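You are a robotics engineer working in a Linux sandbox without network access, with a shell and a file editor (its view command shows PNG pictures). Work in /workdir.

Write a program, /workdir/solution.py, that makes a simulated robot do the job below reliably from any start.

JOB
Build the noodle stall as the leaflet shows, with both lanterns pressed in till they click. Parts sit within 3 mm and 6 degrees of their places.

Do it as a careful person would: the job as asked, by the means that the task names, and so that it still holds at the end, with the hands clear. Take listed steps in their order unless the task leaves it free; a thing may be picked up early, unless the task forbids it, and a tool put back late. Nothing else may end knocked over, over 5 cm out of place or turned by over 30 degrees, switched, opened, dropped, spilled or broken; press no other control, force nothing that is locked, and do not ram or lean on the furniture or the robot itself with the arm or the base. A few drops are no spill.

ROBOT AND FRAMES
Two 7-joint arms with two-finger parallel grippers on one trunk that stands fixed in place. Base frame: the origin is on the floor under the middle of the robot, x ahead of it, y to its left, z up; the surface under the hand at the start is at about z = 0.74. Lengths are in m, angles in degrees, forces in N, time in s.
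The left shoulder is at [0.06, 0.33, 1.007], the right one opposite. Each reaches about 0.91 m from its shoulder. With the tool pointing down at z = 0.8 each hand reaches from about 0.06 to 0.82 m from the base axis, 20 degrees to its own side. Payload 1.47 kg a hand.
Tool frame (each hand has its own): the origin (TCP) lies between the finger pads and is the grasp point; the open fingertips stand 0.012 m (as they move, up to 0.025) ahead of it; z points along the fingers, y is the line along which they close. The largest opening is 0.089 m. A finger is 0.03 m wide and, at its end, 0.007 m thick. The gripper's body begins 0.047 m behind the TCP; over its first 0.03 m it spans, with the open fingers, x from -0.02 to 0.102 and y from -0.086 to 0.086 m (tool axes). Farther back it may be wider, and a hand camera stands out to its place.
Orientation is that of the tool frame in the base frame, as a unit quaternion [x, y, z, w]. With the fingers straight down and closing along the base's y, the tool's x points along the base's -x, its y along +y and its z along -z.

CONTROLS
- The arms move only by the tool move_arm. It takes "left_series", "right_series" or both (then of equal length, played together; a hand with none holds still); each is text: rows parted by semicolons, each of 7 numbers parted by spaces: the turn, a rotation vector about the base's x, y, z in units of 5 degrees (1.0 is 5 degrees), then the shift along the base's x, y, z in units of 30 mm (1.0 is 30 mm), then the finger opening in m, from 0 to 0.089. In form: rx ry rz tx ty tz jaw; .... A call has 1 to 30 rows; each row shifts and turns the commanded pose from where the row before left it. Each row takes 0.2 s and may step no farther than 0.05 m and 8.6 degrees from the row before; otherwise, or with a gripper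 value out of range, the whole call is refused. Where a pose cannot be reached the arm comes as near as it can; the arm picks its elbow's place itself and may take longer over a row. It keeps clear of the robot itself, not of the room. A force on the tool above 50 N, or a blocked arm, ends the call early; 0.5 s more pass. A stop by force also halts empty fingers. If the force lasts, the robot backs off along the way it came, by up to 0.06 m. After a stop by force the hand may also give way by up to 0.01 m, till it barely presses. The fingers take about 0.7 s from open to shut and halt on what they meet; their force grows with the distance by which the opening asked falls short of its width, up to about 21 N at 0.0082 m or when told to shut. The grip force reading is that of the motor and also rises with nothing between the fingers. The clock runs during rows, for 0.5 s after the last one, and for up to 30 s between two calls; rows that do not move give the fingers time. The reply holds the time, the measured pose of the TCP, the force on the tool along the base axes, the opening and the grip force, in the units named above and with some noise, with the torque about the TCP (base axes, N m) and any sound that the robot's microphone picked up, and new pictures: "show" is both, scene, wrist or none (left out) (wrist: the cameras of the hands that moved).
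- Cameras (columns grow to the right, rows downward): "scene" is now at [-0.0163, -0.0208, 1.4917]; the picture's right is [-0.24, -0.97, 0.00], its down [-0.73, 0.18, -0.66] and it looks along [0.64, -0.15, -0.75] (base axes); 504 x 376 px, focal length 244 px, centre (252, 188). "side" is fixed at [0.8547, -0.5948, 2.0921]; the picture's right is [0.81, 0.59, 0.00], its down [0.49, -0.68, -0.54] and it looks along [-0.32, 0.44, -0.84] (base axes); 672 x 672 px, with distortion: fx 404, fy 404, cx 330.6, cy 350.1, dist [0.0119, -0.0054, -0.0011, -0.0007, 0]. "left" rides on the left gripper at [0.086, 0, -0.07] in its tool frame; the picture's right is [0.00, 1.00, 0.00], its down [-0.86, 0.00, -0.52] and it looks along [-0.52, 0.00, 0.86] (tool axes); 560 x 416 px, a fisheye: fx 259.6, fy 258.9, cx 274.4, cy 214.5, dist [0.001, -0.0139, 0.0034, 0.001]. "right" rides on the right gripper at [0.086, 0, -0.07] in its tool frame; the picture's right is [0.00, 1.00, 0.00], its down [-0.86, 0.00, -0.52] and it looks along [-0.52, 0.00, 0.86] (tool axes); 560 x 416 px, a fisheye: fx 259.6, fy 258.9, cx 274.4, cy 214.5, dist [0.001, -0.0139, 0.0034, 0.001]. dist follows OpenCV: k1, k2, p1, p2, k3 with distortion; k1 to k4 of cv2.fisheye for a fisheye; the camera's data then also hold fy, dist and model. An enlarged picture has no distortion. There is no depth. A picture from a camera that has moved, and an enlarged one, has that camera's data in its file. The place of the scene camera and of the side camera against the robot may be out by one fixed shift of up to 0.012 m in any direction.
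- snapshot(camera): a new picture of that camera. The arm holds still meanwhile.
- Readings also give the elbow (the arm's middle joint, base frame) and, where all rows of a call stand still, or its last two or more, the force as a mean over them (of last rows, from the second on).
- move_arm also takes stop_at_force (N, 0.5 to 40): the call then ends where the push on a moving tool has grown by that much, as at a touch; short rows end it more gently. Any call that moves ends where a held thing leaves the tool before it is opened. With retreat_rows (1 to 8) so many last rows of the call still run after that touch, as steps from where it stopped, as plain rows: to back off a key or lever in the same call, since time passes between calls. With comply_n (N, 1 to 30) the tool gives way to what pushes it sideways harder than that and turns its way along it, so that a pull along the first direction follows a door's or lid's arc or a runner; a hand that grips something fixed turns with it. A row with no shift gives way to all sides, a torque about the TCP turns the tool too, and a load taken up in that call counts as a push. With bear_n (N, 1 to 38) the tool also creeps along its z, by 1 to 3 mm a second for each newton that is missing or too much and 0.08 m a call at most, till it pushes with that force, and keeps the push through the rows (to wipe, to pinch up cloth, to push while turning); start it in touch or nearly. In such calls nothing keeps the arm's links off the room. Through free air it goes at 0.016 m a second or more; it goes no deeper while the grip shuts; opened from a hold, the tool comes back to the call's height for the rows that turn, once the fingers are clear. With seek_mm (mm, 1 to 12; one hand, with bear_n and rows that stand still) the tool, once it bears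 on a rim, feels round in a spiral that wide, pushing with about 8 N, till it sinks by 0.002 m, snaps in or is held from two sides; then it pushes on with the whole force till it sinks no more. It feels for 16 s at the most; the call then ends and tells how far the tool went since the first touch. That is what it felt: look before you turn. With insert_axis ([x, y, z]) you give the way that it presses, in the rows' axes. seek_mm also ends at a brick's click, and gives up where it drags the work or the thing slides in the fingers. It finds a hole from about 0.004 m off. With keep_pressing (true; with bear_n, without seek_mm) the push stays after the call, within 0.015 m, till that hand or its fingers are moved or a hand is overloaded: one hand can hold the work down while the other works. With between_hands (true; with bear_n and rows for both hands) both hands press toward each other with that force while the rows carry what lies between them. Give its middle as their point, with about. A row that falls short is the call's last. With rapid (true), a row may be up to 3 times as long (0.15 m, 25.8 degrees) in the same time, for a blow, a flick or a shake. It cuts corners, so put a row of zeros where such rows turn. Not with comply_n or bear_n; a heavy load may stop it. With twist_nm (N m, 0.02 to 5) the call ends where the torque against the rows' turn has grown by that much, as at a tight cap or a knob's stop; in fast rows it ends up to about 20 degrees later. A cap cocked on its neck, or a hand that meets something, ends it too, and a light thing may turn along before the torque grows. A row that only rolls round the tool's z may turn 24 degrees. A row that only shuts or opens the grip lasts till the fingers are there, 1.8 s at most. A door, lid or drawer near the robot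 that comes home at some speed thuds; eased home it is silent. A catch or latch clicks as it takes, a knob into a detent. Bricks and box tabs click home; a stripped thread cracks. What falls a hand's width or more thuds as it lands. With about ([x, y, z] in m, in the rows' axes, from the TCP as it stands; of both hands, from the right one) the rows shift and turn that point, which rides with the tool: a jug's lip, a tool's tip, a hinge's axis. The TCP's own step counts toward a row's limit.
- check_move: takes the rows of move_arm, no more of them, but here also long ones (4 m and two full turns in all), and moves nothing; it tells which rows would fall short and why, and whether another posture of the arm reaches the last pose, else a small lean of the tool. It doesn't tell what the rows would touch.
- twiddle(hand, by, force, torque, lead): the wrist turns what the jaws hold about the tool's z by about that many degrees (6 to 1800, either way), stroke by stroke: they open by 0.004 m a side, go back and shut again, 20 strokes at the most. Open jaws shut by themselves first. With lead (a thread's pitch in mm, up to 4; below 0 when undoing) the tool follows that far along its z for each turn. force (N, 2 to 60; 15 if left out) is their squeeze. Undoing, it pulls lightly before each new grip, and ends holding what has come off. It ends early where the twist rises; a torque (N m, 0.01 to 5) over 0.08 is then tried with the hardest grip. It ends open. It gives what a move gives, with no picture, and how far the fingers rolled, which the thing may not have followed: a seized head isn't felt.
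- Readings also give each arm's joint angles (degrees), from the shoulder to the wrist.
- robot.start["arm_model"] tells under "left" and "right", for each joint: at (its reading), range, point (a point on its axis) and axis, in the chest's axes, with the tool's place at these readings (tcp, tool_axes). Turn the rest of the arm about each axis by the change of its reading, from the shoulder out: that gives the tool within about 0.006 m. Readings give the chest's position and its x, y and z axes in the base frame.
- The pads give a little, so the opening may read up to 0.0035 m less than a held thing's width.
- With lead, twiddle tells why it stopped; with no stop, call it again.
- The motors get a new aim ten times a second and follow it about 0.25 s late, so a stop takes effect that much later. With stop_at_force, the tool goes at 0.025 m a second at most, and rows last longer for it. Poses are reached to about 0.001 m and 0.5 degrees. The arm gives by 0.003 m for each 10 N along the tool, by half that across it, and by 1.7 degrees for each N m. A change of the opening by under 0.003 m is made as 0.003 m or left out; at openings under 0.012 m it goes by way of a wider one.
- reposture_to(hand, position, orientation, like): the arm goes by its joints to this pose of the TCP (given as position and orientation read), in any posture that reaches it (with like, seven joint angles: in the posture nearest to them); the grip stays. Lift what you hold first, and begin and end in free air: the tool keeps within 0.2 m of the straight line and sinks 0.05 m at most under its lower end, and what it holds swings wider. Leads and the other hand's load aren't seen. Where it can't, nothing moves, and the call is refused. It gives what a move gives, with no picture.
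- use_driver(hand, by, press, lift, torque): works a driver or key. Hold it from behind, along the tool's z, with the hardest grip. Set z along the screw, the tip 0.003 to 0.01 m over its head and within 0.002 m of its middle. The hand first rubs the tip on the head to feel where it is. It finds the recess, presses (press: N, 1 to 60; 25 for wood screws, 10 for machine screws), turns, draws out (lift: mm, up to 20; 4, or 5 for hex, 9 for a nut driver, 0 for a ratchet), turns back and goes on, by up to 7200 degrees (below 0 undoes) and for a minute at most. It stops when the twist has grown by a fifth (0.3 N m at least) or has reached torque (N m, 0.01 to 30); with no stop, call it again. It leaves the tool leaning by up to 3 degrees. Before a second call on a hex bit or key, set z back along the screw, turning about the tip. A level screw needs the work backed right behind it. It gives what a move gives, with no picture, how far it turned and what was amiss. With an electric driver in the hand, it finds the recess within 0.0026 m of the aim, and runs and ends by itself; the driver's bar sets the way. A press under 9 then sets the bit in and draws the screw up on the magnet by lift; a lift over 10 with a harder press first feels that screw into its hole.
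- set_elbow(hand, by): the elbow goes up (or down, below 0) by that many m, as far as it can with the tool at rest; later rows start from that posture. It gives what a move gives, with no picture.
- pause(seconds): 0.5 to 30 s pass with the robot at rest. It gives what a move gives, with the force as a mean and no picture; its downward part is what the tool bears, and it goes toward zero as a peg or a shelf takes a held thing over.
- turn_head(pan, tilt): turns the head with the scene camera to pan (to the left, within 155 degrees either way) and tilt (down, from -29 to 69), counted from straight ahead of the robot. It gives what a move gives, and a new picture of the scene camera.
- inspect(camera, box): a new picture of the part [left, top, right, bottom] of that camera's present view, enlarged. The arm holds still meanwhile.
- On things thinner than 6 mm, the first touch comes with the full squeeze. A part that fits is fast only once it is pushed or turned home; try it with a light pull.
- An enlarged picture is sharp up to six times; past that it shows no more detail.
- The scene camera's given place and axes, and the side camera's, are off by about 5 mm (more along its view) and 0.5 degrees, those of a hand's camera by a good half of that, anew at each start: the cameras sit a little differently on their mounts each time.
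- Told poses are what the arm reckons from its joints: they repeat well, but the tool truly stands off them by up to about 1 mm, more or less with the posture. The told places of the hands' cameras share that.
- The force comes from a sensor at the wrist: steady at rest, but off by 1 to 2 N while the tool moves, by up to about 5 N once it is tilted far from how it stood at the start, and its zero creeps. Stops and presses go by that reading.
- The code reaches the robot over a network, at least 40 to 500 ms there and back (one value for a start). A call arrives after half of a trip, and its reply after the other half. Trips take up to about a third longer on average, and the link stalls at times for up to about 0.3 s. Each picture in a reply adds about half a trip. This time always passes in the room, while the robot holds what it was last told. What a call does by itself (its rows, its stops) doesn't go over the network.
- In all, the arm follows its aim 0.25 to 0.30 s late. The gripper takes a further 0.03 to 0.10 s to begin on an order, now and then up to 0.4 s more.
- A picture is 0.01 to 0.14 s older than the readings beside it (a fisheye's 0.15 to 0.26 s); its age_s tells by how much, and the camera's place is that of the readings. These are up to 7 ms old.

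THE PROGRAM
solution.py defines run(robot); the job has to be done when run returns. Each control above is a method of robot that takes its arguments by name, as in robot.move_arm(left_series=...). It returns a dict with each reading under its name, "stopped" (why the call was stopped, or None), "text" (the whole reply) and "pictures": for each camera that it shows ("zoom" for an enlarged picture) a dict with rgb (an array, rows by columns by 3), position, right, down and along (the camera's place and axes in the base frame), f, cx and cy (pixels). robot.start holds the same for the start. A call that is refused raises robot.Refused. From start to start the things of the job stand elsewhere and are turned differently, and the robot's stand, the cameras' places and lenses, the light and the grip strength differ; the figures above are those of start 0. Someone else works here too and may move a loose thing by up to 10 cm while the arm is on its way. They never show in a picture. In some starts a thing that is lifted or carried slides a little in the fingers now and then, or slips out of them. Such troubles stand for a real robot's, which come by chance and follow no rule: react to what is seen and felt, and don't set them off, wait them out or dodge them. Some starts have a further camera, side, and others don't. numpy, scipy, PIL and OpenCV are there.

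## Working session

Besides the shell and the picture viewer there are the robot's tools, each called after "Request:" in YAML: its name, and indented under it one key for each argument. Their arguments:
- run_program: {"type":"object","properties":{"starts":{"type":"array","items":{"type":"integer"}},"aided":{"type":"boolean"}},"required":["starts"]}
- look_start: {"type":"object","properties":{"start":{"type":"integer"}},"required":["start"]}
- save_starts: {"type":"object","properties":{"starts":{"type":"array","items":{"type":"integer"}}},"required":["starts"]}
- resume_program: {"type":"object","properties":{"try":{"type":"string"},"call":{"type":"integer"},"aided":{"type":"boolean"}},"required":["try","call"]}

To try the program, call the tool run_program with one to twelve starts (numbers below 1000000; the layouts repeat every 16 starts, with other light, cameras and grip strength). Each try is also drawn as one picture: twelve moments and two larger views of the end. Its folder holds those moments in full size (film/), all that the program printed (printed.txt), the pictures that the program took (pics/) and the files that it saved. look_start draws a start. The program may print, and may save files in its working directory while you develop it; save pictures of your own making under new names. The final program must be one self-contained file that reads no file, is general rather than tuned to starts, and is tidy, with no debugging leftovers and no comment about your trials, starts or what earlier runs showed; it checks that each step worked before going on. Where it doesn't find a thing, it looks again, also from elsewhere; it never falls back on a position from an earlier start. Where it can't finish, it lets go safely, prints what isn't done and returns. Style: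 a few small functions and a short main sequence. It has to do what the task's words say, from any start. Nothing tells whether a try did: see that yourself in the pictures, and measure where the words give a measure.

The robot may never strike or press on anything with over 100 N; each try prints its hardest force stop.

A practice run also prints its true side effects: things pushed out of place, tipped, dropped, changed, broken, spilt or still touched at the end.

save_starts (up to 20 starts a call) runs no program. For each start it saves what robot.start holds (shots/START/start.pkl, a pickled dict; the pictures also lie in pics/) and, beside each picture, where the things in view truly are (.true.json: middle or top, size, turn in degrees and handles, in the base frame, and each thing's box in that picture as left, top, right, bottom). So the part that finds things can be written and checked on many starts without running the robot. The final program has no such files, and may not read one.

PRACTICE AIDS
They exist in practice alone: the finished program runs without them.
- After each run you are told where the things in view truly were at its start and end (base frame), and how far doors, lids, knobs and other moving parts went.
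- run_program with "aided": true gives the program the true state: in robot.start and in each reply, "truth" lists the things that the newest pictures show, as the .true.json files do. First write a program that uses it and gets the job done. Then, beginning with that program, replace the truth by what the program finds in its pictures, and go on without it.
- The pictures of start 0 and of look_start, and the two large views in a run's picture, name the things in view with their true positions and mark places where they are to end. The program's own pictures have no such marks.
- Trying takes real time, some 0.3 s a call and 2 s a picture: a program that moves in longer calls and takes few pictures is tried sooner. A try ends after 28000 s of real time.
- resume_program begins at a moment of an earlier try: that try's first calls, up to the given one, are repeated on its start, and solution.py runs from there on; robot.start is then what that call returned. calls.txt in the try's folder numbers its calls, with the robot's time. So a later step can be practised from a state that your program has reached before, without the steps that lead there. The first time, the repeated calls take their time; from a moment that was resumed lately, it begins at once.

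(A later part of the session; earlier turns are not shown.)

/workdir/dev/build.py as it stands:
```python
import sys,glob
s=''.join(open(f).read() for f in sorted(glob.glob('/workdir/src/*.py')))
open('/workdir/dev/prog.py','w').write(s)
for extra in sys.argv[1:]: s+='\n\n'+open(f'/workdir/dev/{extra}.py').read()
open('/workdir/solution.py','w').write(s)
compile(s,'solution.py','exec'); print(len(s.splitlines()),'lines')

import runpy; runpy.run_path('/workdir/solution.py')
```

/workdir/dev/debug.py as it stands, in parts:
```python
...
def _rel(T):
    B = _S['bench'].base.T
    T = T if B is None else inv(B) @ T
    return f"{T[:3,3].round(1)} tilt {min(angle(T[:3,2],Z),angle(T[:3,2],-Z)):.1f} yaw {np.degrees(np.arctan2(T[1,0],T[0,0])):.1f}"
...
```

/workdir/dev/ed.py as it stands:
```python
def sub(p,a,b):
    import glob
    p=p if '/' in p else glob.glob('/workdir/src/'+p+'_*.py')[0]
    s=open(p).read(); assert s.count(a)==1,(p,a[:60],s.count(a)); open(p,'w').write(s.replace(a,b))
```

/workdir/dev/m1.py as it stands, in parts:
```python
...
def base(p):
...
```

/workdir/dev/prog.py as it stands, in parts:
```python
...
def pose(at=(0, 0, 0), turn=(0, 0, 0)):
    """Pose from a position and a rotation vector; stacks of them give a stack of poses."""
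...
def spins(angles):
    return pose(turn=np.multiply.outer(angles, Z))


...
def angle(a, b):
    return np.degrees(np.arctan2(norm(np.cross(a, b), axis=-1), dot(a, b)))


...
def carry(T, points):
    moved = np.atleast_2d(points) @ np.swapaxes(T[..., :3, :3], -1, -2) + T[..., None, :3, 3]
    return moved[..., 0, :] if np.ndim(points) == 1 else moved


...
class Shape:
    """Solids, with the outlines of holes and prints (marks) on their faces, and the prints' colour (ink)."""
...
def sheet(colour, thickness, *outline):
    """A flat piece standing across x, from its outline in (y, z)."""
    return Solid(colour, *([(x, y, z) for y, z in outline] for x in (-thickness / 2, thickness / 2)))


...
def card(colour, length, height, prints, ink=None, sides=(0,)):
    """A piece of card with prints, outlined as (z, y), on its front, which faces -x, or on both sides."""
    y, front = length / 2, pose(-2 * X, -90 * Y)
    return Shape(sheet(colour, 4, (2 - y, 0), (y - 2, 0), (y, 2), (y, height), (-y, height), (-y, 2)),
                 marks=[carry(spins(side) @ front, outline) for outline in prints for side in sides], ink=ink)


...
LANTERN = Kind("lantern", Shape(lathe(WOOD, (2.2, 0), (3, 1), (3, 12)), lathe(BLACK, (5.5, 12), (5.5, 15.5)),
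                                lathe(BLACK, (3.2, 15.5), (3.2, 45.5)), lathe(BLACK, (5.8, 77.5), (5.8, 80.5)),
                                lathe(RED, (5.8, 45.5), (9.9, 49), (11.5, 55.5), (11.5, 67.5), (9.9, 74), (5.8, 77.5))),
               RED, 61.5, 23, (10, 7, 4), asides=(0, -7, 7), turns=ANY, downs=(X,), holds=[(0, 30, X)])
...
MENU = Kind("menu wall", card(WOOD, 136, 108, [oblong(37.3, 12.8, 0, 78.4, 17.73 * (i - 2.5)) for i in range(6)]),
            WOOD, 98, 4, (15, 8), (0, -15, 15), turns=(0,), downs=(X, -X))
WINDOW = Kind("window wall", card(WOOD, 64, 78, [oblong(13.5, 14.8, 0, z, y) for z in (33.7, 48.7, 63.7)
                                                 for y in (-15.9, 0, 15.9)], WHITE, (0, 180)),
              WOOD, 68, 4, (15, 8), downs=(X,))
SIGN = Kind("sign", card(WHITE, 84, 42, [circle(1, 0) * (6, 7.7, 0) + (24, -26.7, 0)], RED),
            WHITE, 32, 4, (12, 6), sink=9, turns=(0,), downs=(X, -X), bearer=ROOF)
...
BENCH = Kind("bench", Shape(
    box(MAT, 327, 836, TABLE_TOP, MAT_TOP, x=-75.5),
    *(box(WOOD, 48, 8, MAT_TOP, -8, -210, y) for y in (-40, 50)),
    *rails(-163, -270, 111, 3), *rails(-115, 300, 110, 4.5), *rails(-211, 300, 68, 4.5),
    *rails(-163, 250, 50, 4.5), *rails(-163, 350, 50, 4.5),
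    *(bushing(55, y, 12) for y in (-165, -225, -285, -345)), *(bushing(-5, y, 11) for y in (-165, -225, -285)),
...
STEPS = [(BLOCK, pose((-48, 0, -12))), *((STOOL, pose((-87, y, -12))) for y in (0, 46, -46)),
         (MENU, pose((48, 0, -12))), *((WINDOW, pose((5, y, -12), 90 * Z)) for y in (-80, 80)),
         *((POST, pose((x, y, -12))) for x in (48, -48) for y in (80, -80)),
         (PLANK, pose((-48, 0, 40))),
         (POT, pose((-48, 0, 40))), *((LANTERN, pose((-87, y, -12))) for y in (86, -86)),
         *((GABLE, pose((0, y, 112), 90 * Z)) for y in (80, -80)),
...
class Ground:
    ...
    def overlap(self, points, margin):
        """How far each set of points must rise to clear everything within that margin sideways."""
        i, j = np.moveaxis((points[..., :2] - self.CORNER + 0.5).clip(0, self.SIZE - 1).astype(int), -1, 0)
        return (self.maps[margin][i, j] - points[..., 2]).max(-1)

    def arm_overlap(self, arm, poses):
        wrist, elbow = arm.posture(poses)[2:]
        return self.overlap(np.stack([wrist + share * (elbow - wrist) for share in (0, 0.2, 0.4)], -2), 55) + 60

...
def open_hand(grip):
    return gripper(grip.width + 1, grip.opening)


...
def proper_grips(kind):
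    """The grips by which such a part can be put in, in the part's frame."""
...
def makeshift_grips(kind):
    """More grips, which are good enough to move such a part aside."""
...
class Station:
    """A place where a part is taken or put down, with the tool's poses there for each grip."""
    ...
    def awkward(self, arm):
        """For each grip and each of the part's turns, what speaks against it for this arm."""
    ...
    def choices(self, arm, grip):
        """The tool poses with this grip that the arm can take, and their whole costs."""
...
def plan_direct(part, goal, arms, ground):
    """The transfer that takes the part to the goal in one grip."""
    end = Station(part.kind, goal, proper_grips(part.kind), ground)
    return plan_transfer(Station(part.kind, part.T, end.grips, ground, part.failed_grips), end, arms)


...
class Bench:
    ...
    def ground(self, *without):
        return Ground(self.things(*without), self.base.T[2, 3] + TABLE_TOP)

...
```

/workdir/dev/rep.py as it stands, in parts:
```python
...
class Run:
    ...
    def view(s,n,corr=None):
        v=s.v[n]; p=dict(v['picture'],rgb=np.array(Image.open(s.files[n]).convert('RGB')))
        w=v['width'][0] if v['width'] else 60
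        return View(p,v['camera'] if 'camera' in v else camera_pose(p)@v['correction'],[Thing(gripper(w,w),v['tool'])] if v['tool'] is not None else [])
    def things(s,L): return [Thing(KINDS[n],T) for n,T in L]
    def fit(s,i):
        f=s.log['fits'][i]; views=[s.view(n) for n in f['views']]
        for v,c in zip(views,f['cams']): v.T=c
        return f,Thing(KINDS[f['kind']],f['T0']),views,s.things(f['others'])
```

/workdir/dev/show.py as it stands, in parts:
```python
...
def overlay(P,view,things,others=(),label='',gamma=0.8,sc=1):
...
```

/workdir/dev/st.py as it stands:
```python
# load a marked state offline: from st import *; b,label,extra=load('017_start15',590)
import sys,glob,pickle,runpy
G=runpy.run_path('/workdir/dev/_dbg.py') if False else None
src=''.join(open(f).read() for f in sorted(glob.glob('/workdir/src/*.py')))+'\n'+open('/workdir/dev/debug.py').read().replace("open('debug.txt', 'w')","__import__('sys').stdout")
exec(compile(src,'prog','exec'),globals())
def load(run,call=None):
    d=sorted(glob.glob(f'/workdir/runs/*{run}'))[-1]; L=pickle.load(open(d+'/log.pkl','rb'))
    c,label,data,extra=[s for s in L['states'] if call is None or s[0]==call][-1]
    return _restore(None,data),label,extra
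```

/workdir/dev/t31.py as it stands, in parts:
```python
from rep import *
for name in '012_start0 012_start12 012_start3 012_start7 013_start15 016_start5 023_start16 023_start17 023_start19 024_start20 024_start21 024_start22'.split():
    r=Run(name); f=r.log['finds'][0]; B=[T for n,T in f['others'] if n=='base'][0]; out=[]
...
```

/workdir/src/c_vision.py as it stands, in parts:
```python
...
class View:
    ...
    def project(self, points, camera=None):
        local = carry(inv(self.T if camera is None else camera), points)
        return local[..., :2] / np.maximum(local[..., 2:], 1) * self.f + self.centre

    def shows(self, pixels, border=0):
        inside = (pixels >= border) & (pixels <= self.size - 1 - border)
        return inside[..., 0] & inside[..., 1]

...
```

View /workdir/v.png

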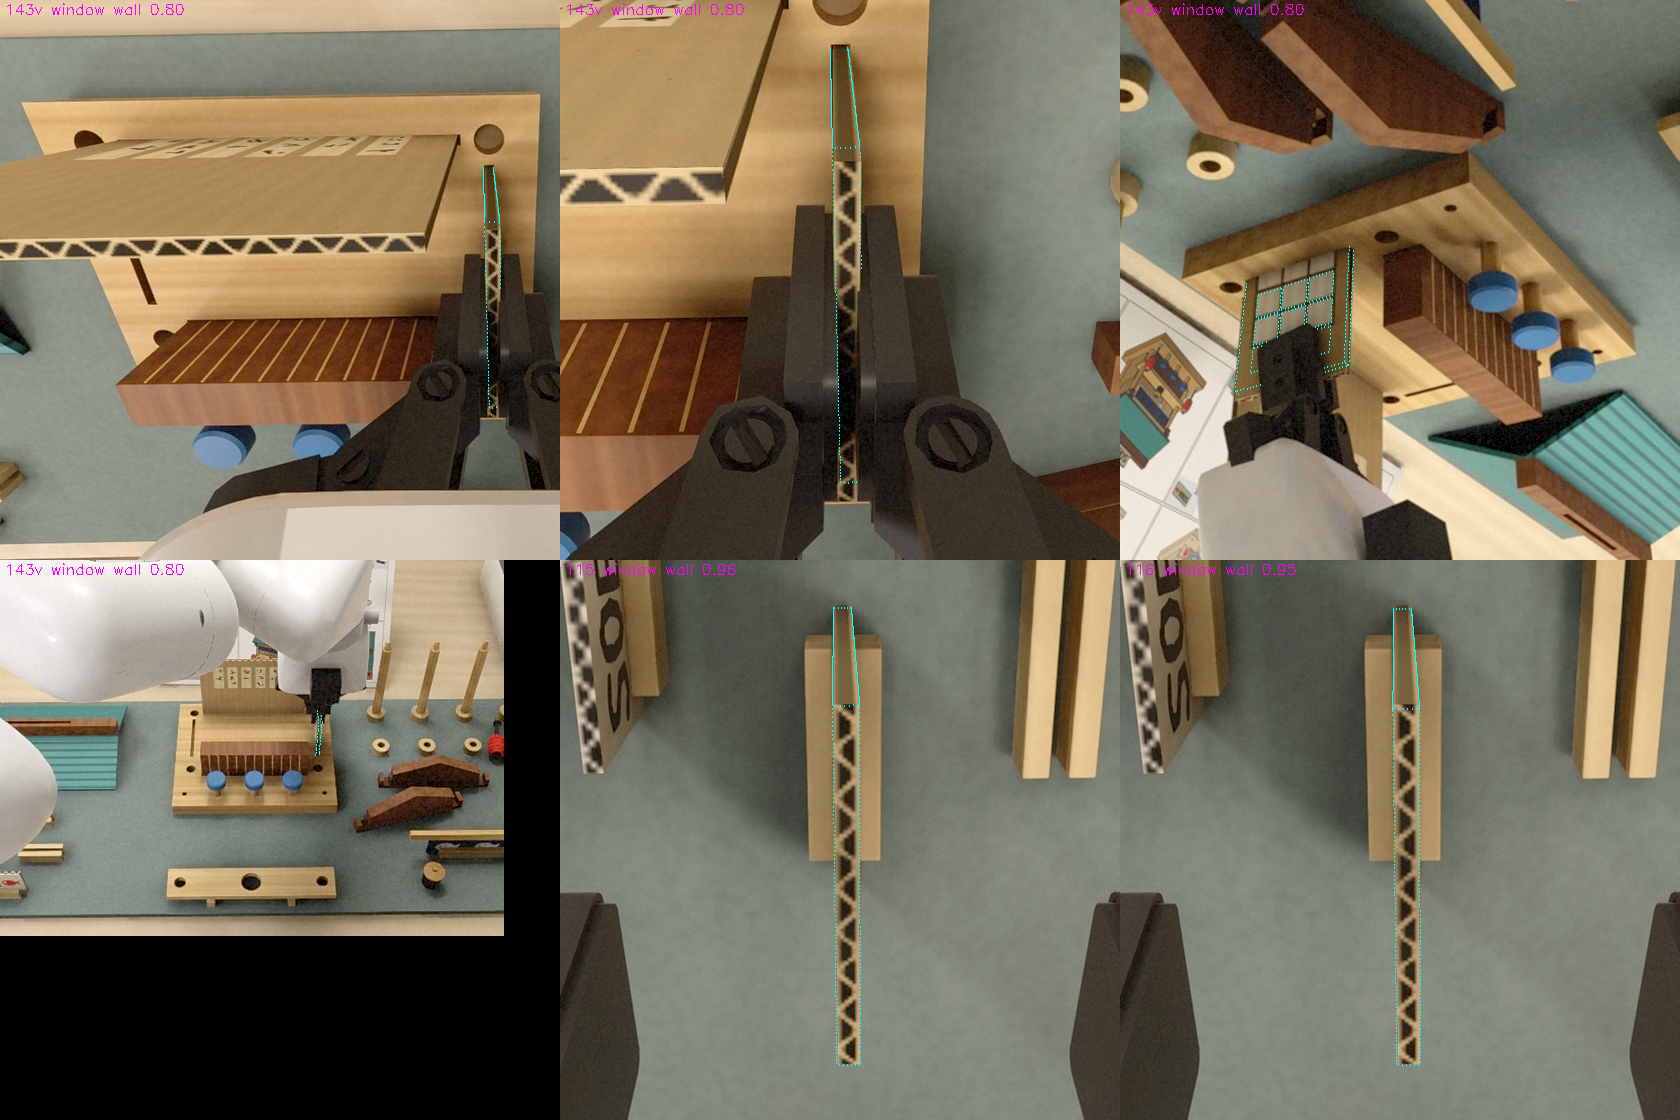

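```bash
cd /workdir/dev; cat > t32.py <<'E'
from rep import *
ims=[]
def rectify(v,t,side):
    y,z=np.meshgrid(np.arange(-40,40,0.25),np.arange(86,-6,-0.25)); p=v.project(carry(t.T,np.c_[0*y.ravel()+2*side,y.ravel(),z.ravel()])).reshape(*y.shape,2)
    im=cv2.remap((255*(v.rgb/255)**0.7).astype(np.uint8),p.astype(np.float32),None,cv2.INTER_CUBIC)
    for zz in range(0,80,10): cv2.putText(im,str(zz),(0,int((86-zz)*4)+4),0,.35,(255,0,255)); im[int((86-zz)*4),16:30]=(255,0,255)
    return im
for name in ('025_start18','024_start22','024_start20'):
    r=Run(name); f=r.log['finds'][0]; others=r.things(f['others']); C=[]
    for n in f['views']:
        v=r.view(n)
        for t in others:
            if t.kind is WINDOW and v.shows(v.project(t.corners)).all():
                e=carry(inv(t.T),v.T[:3,3])-(0,0,40); C.append((abs(e[0])/norm(e)**2*v.f,v,t,np.sign(e[0])))
    for c,v,t,s in sorted(C,key=first,reverse=True)[:5]:
        im=rectify(v,t,s); cv2.putText(im,f'{name[-2:]} side {s:.0f}',(100,14),0,.5,(255,0,255)); ims.append(im)
sheet(ims,5)
E
python3 t32.py
```

```text
(no output)
```

View /workdir/v.png

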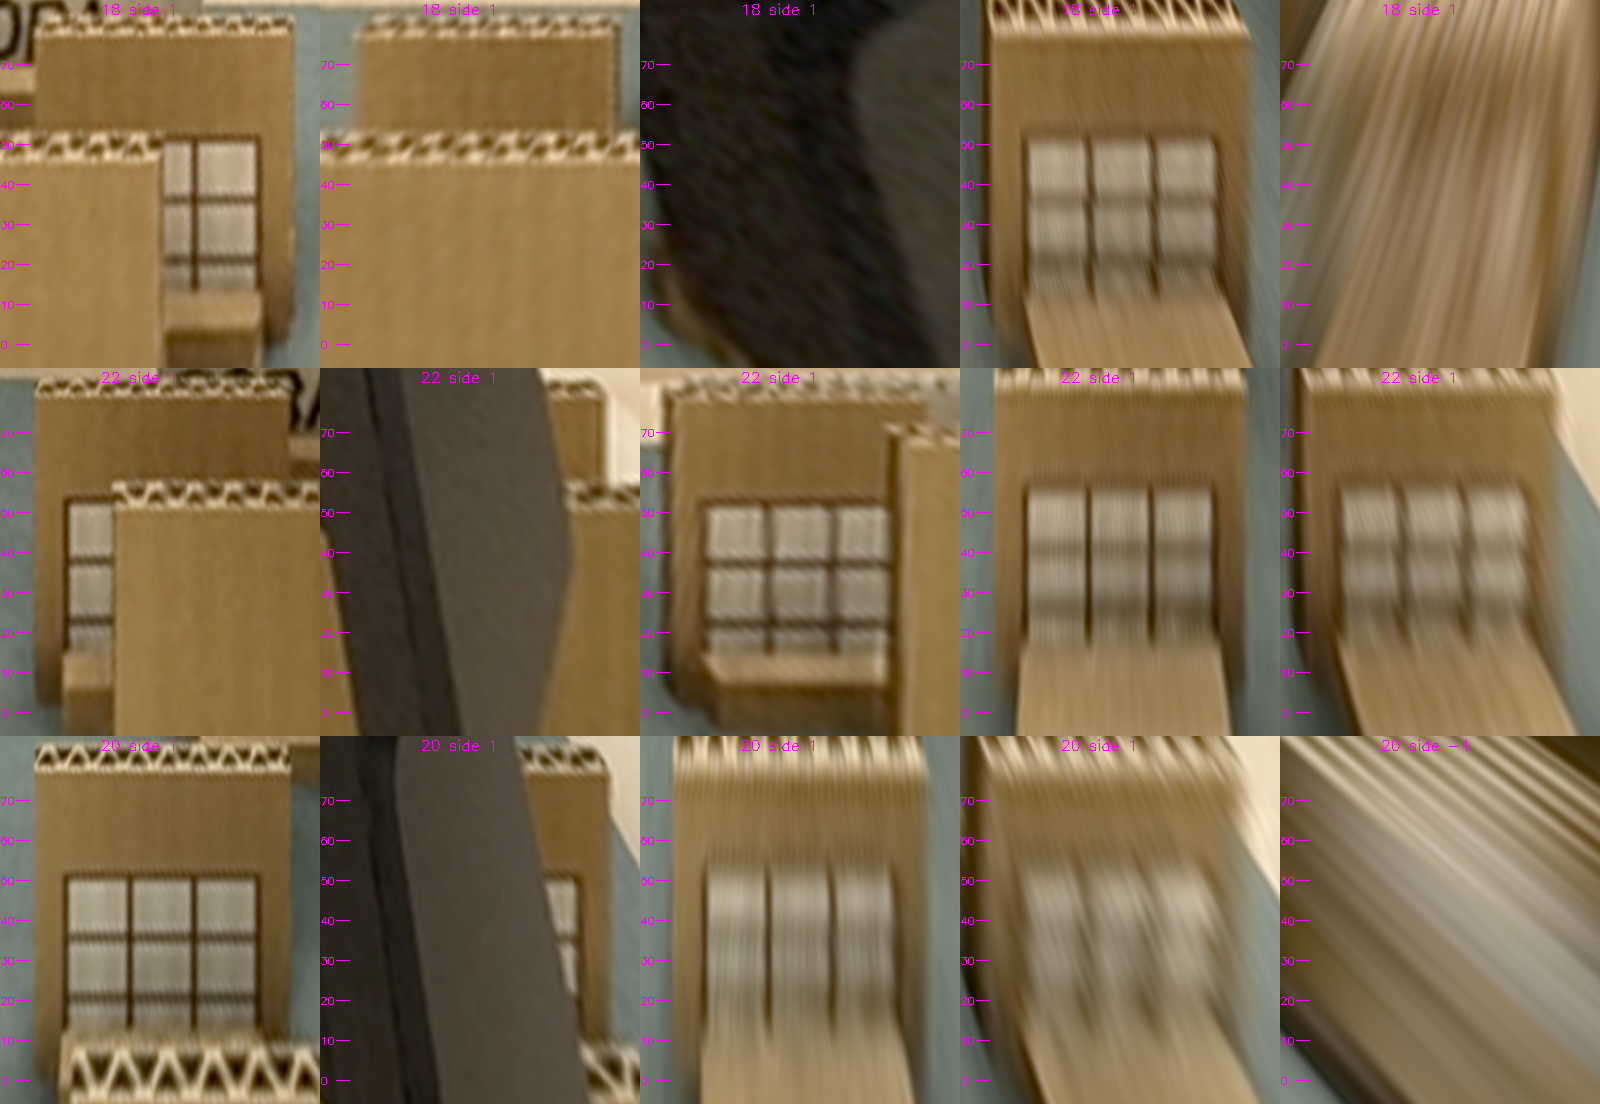

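```bash
cd /workdir; ls *.png dev/*.png 2>/dev/null | head -40; cd dev; python3 - <<'E'
from rep import *
best=[]
for name in ('025_start18','024_start22','024_start20','023_start16','023_start17','025_start21'):
    r=Run(name); L=[T for n,T in r.log['end'] if n=='leaflet'][0]
    for n,v in r.v.items():
        p=v['picture']; C=v['camera']; q=carry(L,np.array([(60,0,130.)]))[0]; loc=carry(inv(C),q)
        if loc[2]>0 and abs(loc[0]/loc[2]*p['f']+p['cx']-280)<200 and abs(loc[1]/loc[2]*p['f']+p['cy']-280)<200: best.append((p['f']/loc[2],name,n))
print(sorted(best,reverse=True)[:8])
E
```

```text
all_scene.png
v.png
v1.png
[(np.float64(1.81596122467408), '025_start21', 17), (np.float64(1.5911627753089164), '023_start16', 272), (np.float64(1.239113928494096), '025_start18', 312), (np.float64(1.2294157851096303), '024_start20', 649), (np.float64(1.2187449085112494), '023_start16', 268), (np.float64(1.1344544517800232), '025_start18', 56), (np.float64(1.1206495198339415), '023_start16', 137), (np.float64(1.1024540924781308), '024_start20', 637)]
```

```bash
cd /workdir/dev; ls ../runs/002_start15/pics ../runs/003_start15/pics | head -60 | tr '\n' ' '; python3 - <<'E'
from rep import *
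r=Run('025_start21'); r2=Run('024_start20')
sheet([cv2.resize(x.rgb.astype(np.uint8),None,fx=1.5,fy=1.5,interpolation=cv2.INTER_CUBIC) for x in (r.view(17),r2.view(649))],2)
E
```

```text
../runs/002_start15/pics: 000_left.json 000_left.png 000_right.json 000_right.png 000_scene.json 000_scene.png 000_side.json 000_side.png 001_zoom.json 001_zoom.png 002_zoom.json 002_zoom.png 003_zoom.json 003_zoom.png 004_zoom.json 004_zoom.png 005_zoom.json 005_zoom.png 006_zoom.json 006_zoom.png 007_zoom.json 007_zoom.png 008_zoom.json 008_zoom.png  ../runs/003_start15/pics: 000_left.json 000_left.png 000_right.json 000_right.png 000_scene.json 000_scene.png 000_side.json 000_side.png 002_right.json 002_right.png 003_zoom.json 003_zoom.png 004_scene.json 004_scene.png 006_scene.json 006_scene.png 007_right.json 007_right.png 008_zoom.json 008_zoom.png 009_zoom.json 009_zoom.png 010_zoom.json 010_zoom.png 011_zoom.json 011_zoom.png 012_zoom.json 012_zoom.png 013_zoom.json 013_zoom.png 014_zoom.json 014_zoom.png 015_zoom.json 
```

View /workdir/v.png

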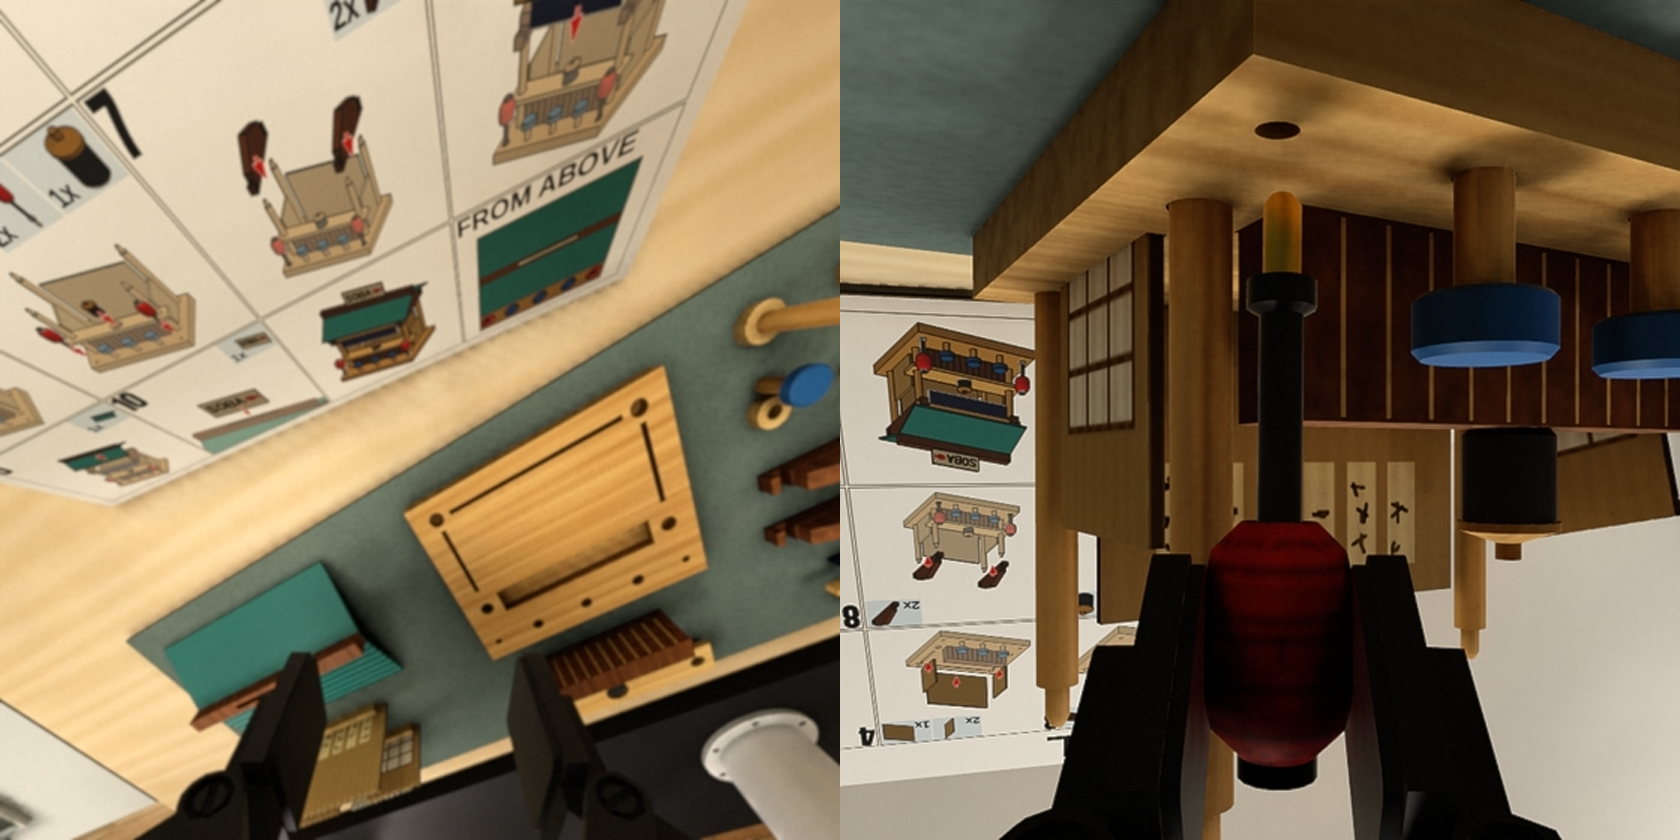

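```bash
cd /workdir/dev; python3 - <<'E'
from ed import sub
sub('b','''def card(colour, length, height, prints, ink=None, sides=(0,)):
    """A piece of card with prints, outlined as (z, y), on its front, which faces -x, or on both sides."""
    y, front = length / 2, pose(-2 * X, -90 * Y)
    return Shape(sheet(colour, 4, (2 - y, 0), (y - 2, 0), (y, 2), (y, height), (-y, height), (-y, 2)),
                 marks=[carry(spins(side) @ front, outline) for outline in prints for side in sides], ink=ink)''','''def card(colour, length, height, prints, ink=None):
    """A piece of card with prints, outlined as (z, y), on its front (-x); with ink, also upside down on its back."""
    y, faces = length / 2, [pose(-2 * X, -90 * Y), pose((2, 0, height), 90 * Y)][:2 if ink else 1]
    return Shape(sheet(colour, 4, (2 - y, 0), (y - 2, 0), (y, 2), (y, height), (-y, height), (-y, 2)),
                 marks=[carry(face, outline) for outline in prints for face in faces], ink=ink)''')
sub('b','''WHITE, (0, 180)),''','''WHITE),''')
E
python3 build.py; cat > t33.py <<'E'
from st import *
b,_,_=load('025_start18',507)
part=[p for p in b.parts if p.kind is WINDOW and p.goal is None][0]; print(_rel(part.T),part.lost,[ (p.kind.name,_rel(p.T)) for p in b.parts if p.kind in (SIGN,WINDOW,MENU)])
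goal=b.base.T@STEPS[6][1]; g=b.ground(part)
for T in (part.T,goal):
    S=Station(WINDOW,T,proper_grips(WINDOW),g)
    for a in b.arms: print(a.side,len(S.grips),np.isfinite(S.awkward(a)).any(1).sum(),sum(len(S.choices(a,i)[0])>0 for i in range(len(S.grips))))
print(plan_direct(part,goal,b.arms,g).cost)
E
python3 t33.py; sed -n '/^\[801|446\]/,/STEP/p' ../runs/025_start18/debug.txt | grep -v 'off by' | cut -c1-150 | head -30; grep -A40 'STEP window' ../runs/025_start21/debug.txt | grep -v 'fit#' | cut -c1-150 | head -24
```

```text
1527 lines
[801|446]   find#13 window wall 133 False
[811|449]   find#14 window wall 134 False
[817|452]   find#15 window wall 135 False
[821|455]   find#16 window wall 136 False
[827|458]   find#17 window wall 137 False
[831|461]   find#18 window wall 138 False
[839|464]   find#19 window wall 139 False
[845|467]   find#20 window wall 140 [-207.2  284.4  -14.6] tilt 89.8 yaw 20.5
[854|470]   fit#177 window wall [141] 0.87 moved [-2.5 -0.6 -0.7] [0.4 0.1 0.5]
[854|470]   fit#178 window wall [141] 0.87 moved [-0.2 -0.9  0.2] [-0.2  0.   0.6]
[862|474]     shut left 4.0 [-165.7  346.9   59.2] tilt 10.1 yaw 90.7 roll -105 f [ 0.2 -0.3 -0.1]
[871|477]       joints left [36. 45.  3. 55. -8. 72. 40.]
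[871|481]   fit#182 window wall [142, 143, 144, 145] 0.73 moved [ 1.  -0.9 -3. ] [0.5 0.  0.9]
[871|481]   fit#184 window wall [144, 145] 0.80 moved [ 1.6  0.1 -3.3] [-0.   0.2  0.5]
[871|481]   fit#185 window wall [142, 143, 144, 145] 0.73 moved [-0.6 -0.9  0.3] [ 0.5 -0.2  0.4]
[871|481]   fit#186 window wall [144, 145] 0.83 moved [ 1.5 -0.  -3.3] [0.  0.2 0.3]
[871|481]   fit#187 window wall [142, 143, 144, 145] 0.73 moved [-0.5 -0.8  0.3] [ 0.4 -0.1  0.6]
[871|481]   sight foot [  2.71   0.42 118.38] rot [0.1  0.27 0.97] | seat 
[879|483]     lower 91.4 F6: went 91.5 hit False f [-0.3 -0.4  0.1] [  5.1 -79.7  15.3] tilt 0.3 yaw -90.1
[879|487]   fit#191 window wall [146, 147, 148, 149] 0.74 moved [-0.  -0.1 -0.9] [-0.1  0.2 -0.1]
[879|487]   fit#193 window wall [148, 149] 0.85 moved [ 0.4  0.6 -1.3] [-0.3 -0.  -0.8]
[879|487]   fit#194 window wall [146, 147, 148, 149] 0.73 moved [-0.4 -0.7  0.3] [0.3 0.1 0.6]
[879|487]   fit#195 window wall [148, 149] 0.85 moved [ 0.4  0.6 -1.3] [-0.3 -0.  -0.8]
[879|487]   fit#196 window wall [146, 147, 148, 149] 0.73 moved [-0.4 -0.7  0.3] [0.2 0.1 0.6]
[879|487]   sight foot [ 0.4   0.43 26.97] rot [ 0.06  0.48 -0.1 ] | seat 
[889|492]     lower 21.0 F6: went 11.0 hit True f [-0.7  0.1  0.5] [  5.1 -80.   -6. ] tilt 0.1 yaw -89.6
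[894|495]       relax from f [-0.1 -0.9  3.3] went [-0.5  0.3 -0.6] [-0.12 -0.11  0.1 ]
[894|495]     press (7,) went [-0.82  0.19 -4.1 ] f [ 0.1 -1.5  0.7] [  4.8 -79.8 -10.1] tilt 0.4 yaw -89.9
[894|499]   sight foot [-0.09  0.12  1.93] rot [ 0.08 -0.3   0.37] | seat 
[901|507]   fit#205 window wall [154, 155, 156, 157] 0.82 moved [ 0.8  0.1 -0.9] [ 0.2  0.  -0.5]
[530|255] STEP window wall [  5. -80. -12.] tilt 0.0 yaw 90.0
[544|260]       off by [ 0.47  0.29 -1.9 ] [39.5, 19.7, 24.7, 110.3, -10.6, 51.6, -20.5]
[550|263]     shut right 4.0 [-163.4  349.8   58.7] tilt 0.4 yaw 89.9 roll -19 f [0.6 0.  0.6]
[560|266]       off by [-0.36  0.41  2.3 ] [6.6, -8.6, -0.7, 128.0, -0.3, 60.4, 5.7]
[560|266]       joints right [  7.  -9.  -1. 128.  -0.  60.   6.]
[560|270]   sight foot [ -0.83  -0.46 124.19] rot [-0.49  0.41  0.27] | seat 
[569|272]     lower 97.2 F6: went 98.3 hit False f [ 0.1 -0.2  0.5] [  5.1 -80.4  13.6] tilt 0.3 yaw -90.4
[569|276]   sight foot [ 0.47 -0.36 25.99] rot [ 0.11 -0.5  -0.59] | seat 
[583|281]     lower 21.0 F6: went 16.9 hit True f [0.3 0.1 1. ] [  5.4 -80.1 -12. ] tilt 0.2 yaw -89.9
[583|285]   sight foot [ 0.77 -0.37  0.18] rot [-0.26 -0.31  0.23] | seat 
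[593|293]   DONE window wall foot [ 0.48 -0.39 -0.04] rot [-0.45 -0.14  0.23]
[593|293] STEP window wall [  5.  80. -12.] tilt 0.0 yaw 90.0
[614|299]   find#10 window wall 104 False
[625|302]   find#11 window wall 105 False
[630|305]   find#12 window wall 106 False
[637|308]   find#13 window wall 107 False
[643|310]       off by [ 0.31 -1.05 -1.91] [24.5, 22.2, 19.6, 94.1, 2.0, 56.7, -33.5]
[643|311]   find#14 window wall 108 False
[648|314]   find#15 window wall 109 False
[657|316]       off by [-0.21 -0.23  2.29] [-4.7, -31.6, -15.0, 146.2, 0.8, 73.1, -32.2]
[657|317]   find#16 window wall 110 False
[664|320]   find#17 window wall 111 [-209.3  291.1  -17.5] tilt 89.9 yaw -160.1
[664|320]   DEADEND there is no way to grip the window wall
[664|320] STEP post [ 48.  80. -12.] tilt 0.0 yaw -0.0Traceback (most recent call last):
  File "/workdir/dev/t33.py", line 3, in <module>
    part=[p for p in b.parts if p.kind is WINDOW and p.goal is None][0]; print(_rel(part.T),part.lost,[ (p.kind.name,_rel(p.T)) for p in b.parts if p.kind in (SIGN,WINDOW,MENU)])
                                                                               ^^^^
NameError: name '_rel' is not defined
```

```bash
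cd /workdir/dev; sed -i "s/^def load/_rel=globals()['_rel']\n__all__=[k for k in globals() if not k.startswith('__')]+['load']\ndef load/" st.py; sed -n '/STEP lantern/,$p' ../runs/025_start18/debug.txt | grep -v -E 'off by|fit#.*(gable|curtain|roof|base)' | cut -c1-160 | grep -E -A12 'STEP (lantern|sign)' | head -50; sed -n '/STEP pot/,$p' ../runs/025_start21/debug.txt | cut -c1-220 | head -12
```

```text
[1206|726] STEP lantern [-87.  86. -12.] tilt 0.0 yaw 0.0
[1216|729]   fit#348 lantern [252] 0.57 moved [ 2.8 -1.1  0.4] [ 0.2 -0.   0.3]
[1216|729]   fit#349 lantern [252] 0.55 moved [ 1.2 -0.9  1.5] [-0.4 -0.4  0.3]
[1216|729]   fit#350 lantern [252] 0.57 moved [ 3.4 -1.5  1. ] [ 0.7 -0.7  0.5]
[1216|729]   fit#351 lantern [252] 0.65 moved [ 1.7 -1.3  1.9] [-0.5 -0.7  0.3]
[1219|732]   fit#354 lantern [253] 0.71 moved [ 0.7 -0.5  0.2] [ 2.8 -2.6  0.8]
[1230|739]     shut right 22.4 [ -37.5 -392.6   12.4] tilt 20.7 yaw -42.6 roll 22 f [0.1 0.2 0.2]
[1244|743]       joints right [ 61.  33.  -6. 106. -79.  54. 131.]
[1244|747]   fit#359 lantern [254, 255, 256] 0.54 moved [ 0.8 -0.3 -1.8] [-1.5  1.4  0.5]
[1244|747]   fit#360 lantern [254, 255, 256] 0.56 moved [ 0.3  0.2 -1.1] [0.5 0.3 0. ]
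[1244|747]   fit#361 lantern [255, 256] 0.63 moved [ 2.  -0.4 -5.6] [-0.9  2.6 -0.9]
[1244|747]   fit#363 lantern [255, 256] 0.56 moved [ 2.  -0.4 -5.9] [-0.7  3.  -0.9]
[1244|747]   sight foot [-1.42 -0.36 20.97] rot [-0.64  2.4   0.11] | seat 
--
[1267|765] STEP lantern [-87. -86. -12.] tilt 0.0 yaw 0.0
[1267|765]   plan gable beam [ -60.  -224.9  -18. ] tilt 0.3 yaw -0.2 cost 4.9 final False 8s
[1289|772]     shut right 14.0 [ -58.  -225.5   34.3] tilt 0.4 yaw -89.6 roll 97 f [-0.4  0.1  0.3]
[1296|775]       joints right [ 38.  18.  -2. 118.   1.  44. 126.]
[1300|778]     lower 15.5 F6: went 15.4 hit False f [-0.1  0.  -0.4] [-150.3  -29.6  -11. ] tilt 0.3 yaw 0.3
[1303|779]     lower 12.0 F4: went 7.3 hit True f [0.  0.2 0.3] [-150.2  -29.9  -18.3] tilt 0.2 yaw 0.3
[1320|786]   find#21 gable beam 263 [-149.7  -31.   -16.6] tilt 3.9 yaw 0.4
[1320|786]   plan gable beam [-110.2 -186.9  -18.1] tilt 0.6 yaw 15.8 cost 4.1 final False 17s
[1335|794]     shut right 14.0 [-108.5 -187.4   28.8] tilt 0.1 yaw -73.9 roll 88 f [-0.1  0.2 -0.1]
[1341|797]       joints right [ 24.  14.  -3. 126.   2.  40.  51.]
[1344|799]     lower 16.4 F6: went 16.6 hit False f [ 0.  -0.4 -0.1] [-120. -149.  -11.] tilt 0.4 yaw 59.8
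[1347|800]     lower 12.0 F4: went 7.1 hit True f [ 0.1 -0.2  0.6] [-119.8 -149.   -18.1] tilt 0.3 yaw 59.7
[1360|807]   find#22 gable beam 265 [-117.9 -148.7  -17.1] tilt 2.6 yaw 60.0
--
[1558|949] STEP sign [ -0.    0.  173.3] tilt 0.0 yaw 0.0
[1565|952]   fit#456 sign [322] 0.90 moved [-4.  -2.3 -0.4] [0.  0.1 0.4]
[1565|952]   fit#457 sign [322] 0.95 moved [ 0.  -1.2 -0.3] [-0.1 -0.   0. ]
[1573|957]     shut left 14.0 [-215.   301.5   26.3] tilt 19.8 yaw 90.1 roll -57 f [-1.8  0.   5.4]
[1573|957]   TROUBLE the fingers missed the sign
[1587|962]   find#23 sign 323 [-320.2  287.5  -22.7] tilt 88.2 yaw -129.7
[1587|962]   DEADEND there is no way to grip the sign
[1598|966] end 2231s real
[1030|530] STEP pot [-48.   0.  40.] tilt 0.0 yaw -0.0
[1030|531]       no reach left hand would fall short: row 14 (row 14: the arm would meet the other arm; short by 0.056 m and 0.0 degrees; no clear posture reaches the last pose
[1052|550]       no reach left hand would fall short: row 21, 23 (row 21: the arm would meet the other arm; short by 0.021 m and 4.0 degrees; no clear posture reaches the last 
[1052|565]   TROUBLE there is no free way for the left arm
[1062|568]       no reach left hand would fall short: row 21, 23 (row 21: the arm would meet the other arm; short by 0.019 m and 3.0 degrees; no clear posture reaches the last 
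[1072|586]       no reach left hand would fall short: row 21, 23 (row 21: the arm would meet the other arm; short by 0.018 m and 3.0 degrees; no clear posture reaches the last 
[1072|601]   TROUBLE there is no free way for the left arm
[1082|604]       no reach left hand would fall short: row 21, 23 (row 21: the arm would meet the other arm; short by 0.018 m and 3.0 degrees; no clear posture reaches the last 
[1092|622]       no reach left hand would fall short: row 21, 23 (row 21: the arm would meet the other arm; short by 0.016 m and 3.0 degrees; no clear posture reaches the last 
[1092|637]   TROUBLE there is no free way for the left arm
[1101|640]       no reach left hand would fall short: row 21, 23 (row 21: the arm would meet the other arm; short by 0.012 m and 2.0 degrees; no clear posture reaches the last 
[1112|658]       no reach left hand would fall short: row 21, 23 (row 21: the arm would meet the other arm; short by 0.018 m and 3.0 degrees; no clear posture reaches the last 
```

```bash
cd /workdir/dev; cat > t33.py <<'E'
from st import *
b,_,_=load('025_start18',807)
for p in b.parts:
    if p.goal is None: print(p.kind.name,_rel(p.T), carry(inv(b.base.T),p.hub).round(), (inv(b.base.T)@p.T)[:3,2])
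part=[p for p in b.parts if p.kind is LANTERN and p.goal is None][0]
goal=b.base.T@STEPS[14][1]; g=b.ground(part)
for T,G in ((part.T,proper_grips(LANTERN)),(part.T,makeshift_grips(LANTERN)),(goal,proper_grips(LANTERN))):
    S=Station(LANTERN,T,G,g)
    for a in b.arms: print(a.side,len(S.grips),np.isfinite(S.awkward(a)).any(1).sum(),sum(len(S.choices(a,i)[0])>0 for i in range(len(S.grips))))
E
python3 t33.py; python3 - <<'E'
from rep import *
r=Run('025_start18'); f=r.log['finds'][0]; E=r.things(r.log['finds'][9]['others'])
ims=[overlay(P,r.view(n),[t for t in E if t.kind is LANTERN],[],str(n)) for n in f['views'][1:3]]
f,t,views,others=r.fit(457); t.T=f['T']; ims.append(overlay(P,views[0],[t]+[o for o in others if o.kind is BENCH],others))
sheet(ims,3)
E
```

```text
roof [  4.9 275.6 -18.1] tilt 0.1 yaw 0.0 [  5. 276.  24.] [ 0. -0.  1.]
gable beam [-149.7  -31.   -16.6] tilt 3.9 yaw 0.4 [-150.  -29.   17.] [0.01 0.07 1.  ]
gable beam [-117.9 -148.7  -17.1] tilt 2.6 yaw 60.0 [-119. -148.   17.] [-0.04  0.02  1.  ]
lantern [  49.5 -330.   -13.7] tilt 82.5 yaw -147.7 [ -10. -315.   -6.] [-0.96  0.24  0.13]
curtain [-163. -270.  -18.] tilt 0.0 yaw 0.0 [-163. -270.   18.] [-0. -0.  1.]
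sign [-211.  300.  -18.] tilt 0.0 yaw 0.0 [-211.  300.   14.] [-0. -0.  1.]
window wall [-207.2  284.4  -14.6] tilt 89.8 yaw 20.5 [-194.  218.  -15.] [ 0.2  -0.98 -0.  ]
right 602 216 0
left 602 0 0
right 1200 394 0
left 1200 0 0
right 602 234 194
left 602 234 222
```

View /workdir/v.png

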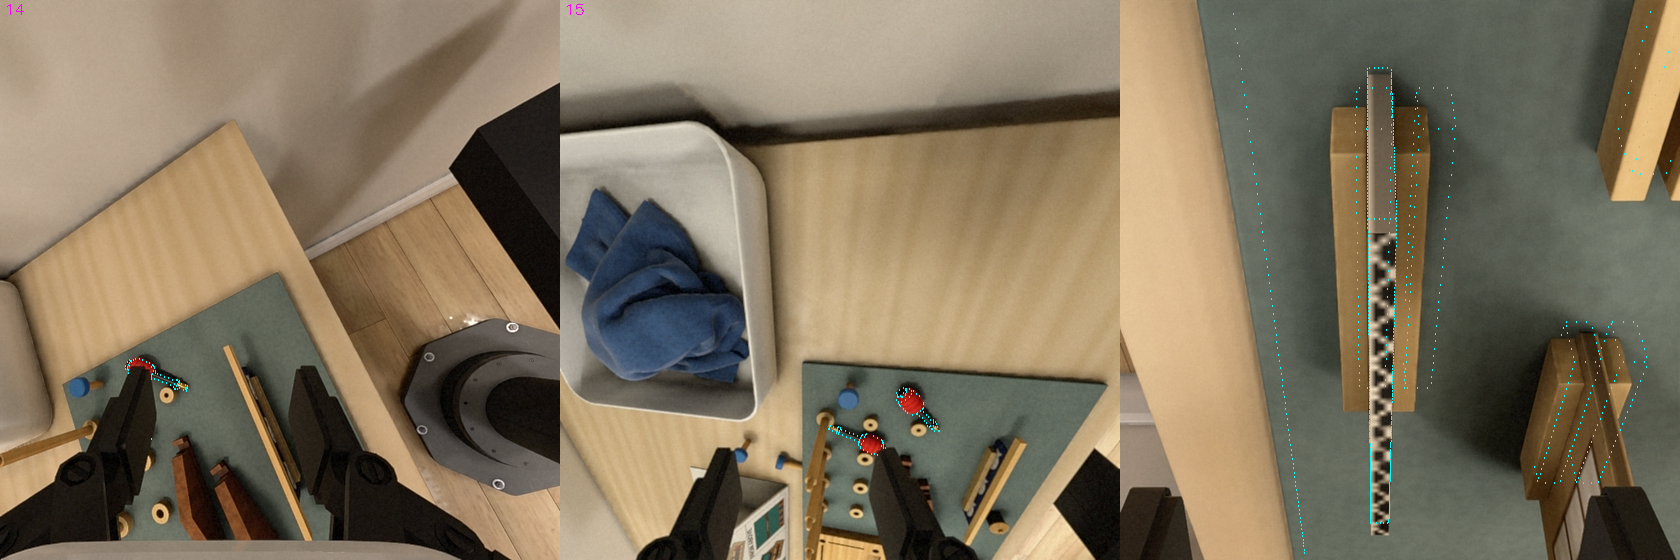

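```bash
cd /workdir/dev; cat > t33.py <<'E'
from st import *
b,_,_=load('025_start18',807)
part=[p for p in b.parts if p.kind is LANTERN and p.goal is None][0]; g=b.ground(part)
G=[x for x in makeshift_grips(LANTERN) if x.width<15]; print(len(G),{x.width for x in G})
S=Station(LANTERN,part.T,G,g); a=[a for a in b.arms if a.side=='right'][0]; out=[]
for i,x in enumerate(G):
    for T,c in zip(S.tools[i],S.awkward(a)[i]):
        if c<np.inf:
            pts=carry(T,open_hand(x).shape.outline); o=g.overlap(pts[:,None],2); out.append((o.max(),c,x.width,x.cost,carry(inv(b.base.T),pts[o.argmax()]).round(),angle(T[:3,2],-Z),g.arm_overlap(a,T)))
for o in sorted(out,key=first)[:12]: print(*[np.round(v,1) for v in o])
E
python3 t33.py
```

```text
133 {11, 12, 13, 14}
-0.6 3.1 11 4.0 [  36. -312.  -17.] 16.7 -211.9
-0.6 4.8 11 4.0 [  36. -312.  -17.] 16.7 -211.9
-0.6 4.8 11 4.0 [  36. -312.  -17.] 16.7 -211.9
-0.6 3.1 11 4.0 [  36. -312.  -17.] 16.7 -211.9
1.3 3.1 11 2.5 [  36. -312.  -19.] 16.7 -209.9
1.3 4.8 11 2.5 [  36. -312.  -19.] 16.7 -209.9
1.3 4.8 11 2.5 [  36. -312.  -19.] 16.7 -209.9
1.3 3.1 11 2.5 [  36. -312.  -19.] 16.7 -209.9
5.2 3.1 11 1.8 [  35. -313.  -23.] 16.7 -206.1
5.2 4.8 11 1.8 [  35. -313.  -23.] 16.7 -206.1
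5.2 4.8 11 1.8 [  35. -313.  -23.] 16.7 -206.1
5.2 3.1 11 1.8 [  35. -313.  -23.] 16.7 -206.1
```

```bash
cd /workdir/dev; sed -i 's/for o in sorted(out,key=first)\[:12\]/for o in sorted([o for o in out if o[5]<12],key=first)[:12:2]/' t33.py; python3 t33.py; python3 - <<'E'
from rep import *
r=Run('025_start18'); f=r.log['finds'][0]; E=r.things(r.log['finds'][9]['others'])
ims=[]
for n in (f['views'][2],252,253):
    v=r.view(n); im=overlay(P,v,[t for t in E if t.kind in(LANTERN,BENCH)],[],str(n),sc=3 if n<200 else 1)
    if n<200: c=(v.project(carry(r.true,np.array([0,-330,-10.])))*3).astype(int); im=im[max(0,c[1]-280):c[1]+280,c[0]-280:c[0]+280]
    ims.append(im)
sheet(ims,3)
E
```

```text
133 {11, 12, 13, 14}
21.6 0.2 11 4.0 [ 138. -370.   58.] 7.5 -213.5
23.6 0.2 11 2.5 [ 138. -370.   56.] 7.5 -211.5
27.5 0.2 11 1.8 [ 138. -370.   52.] 7.5 -207.5
```

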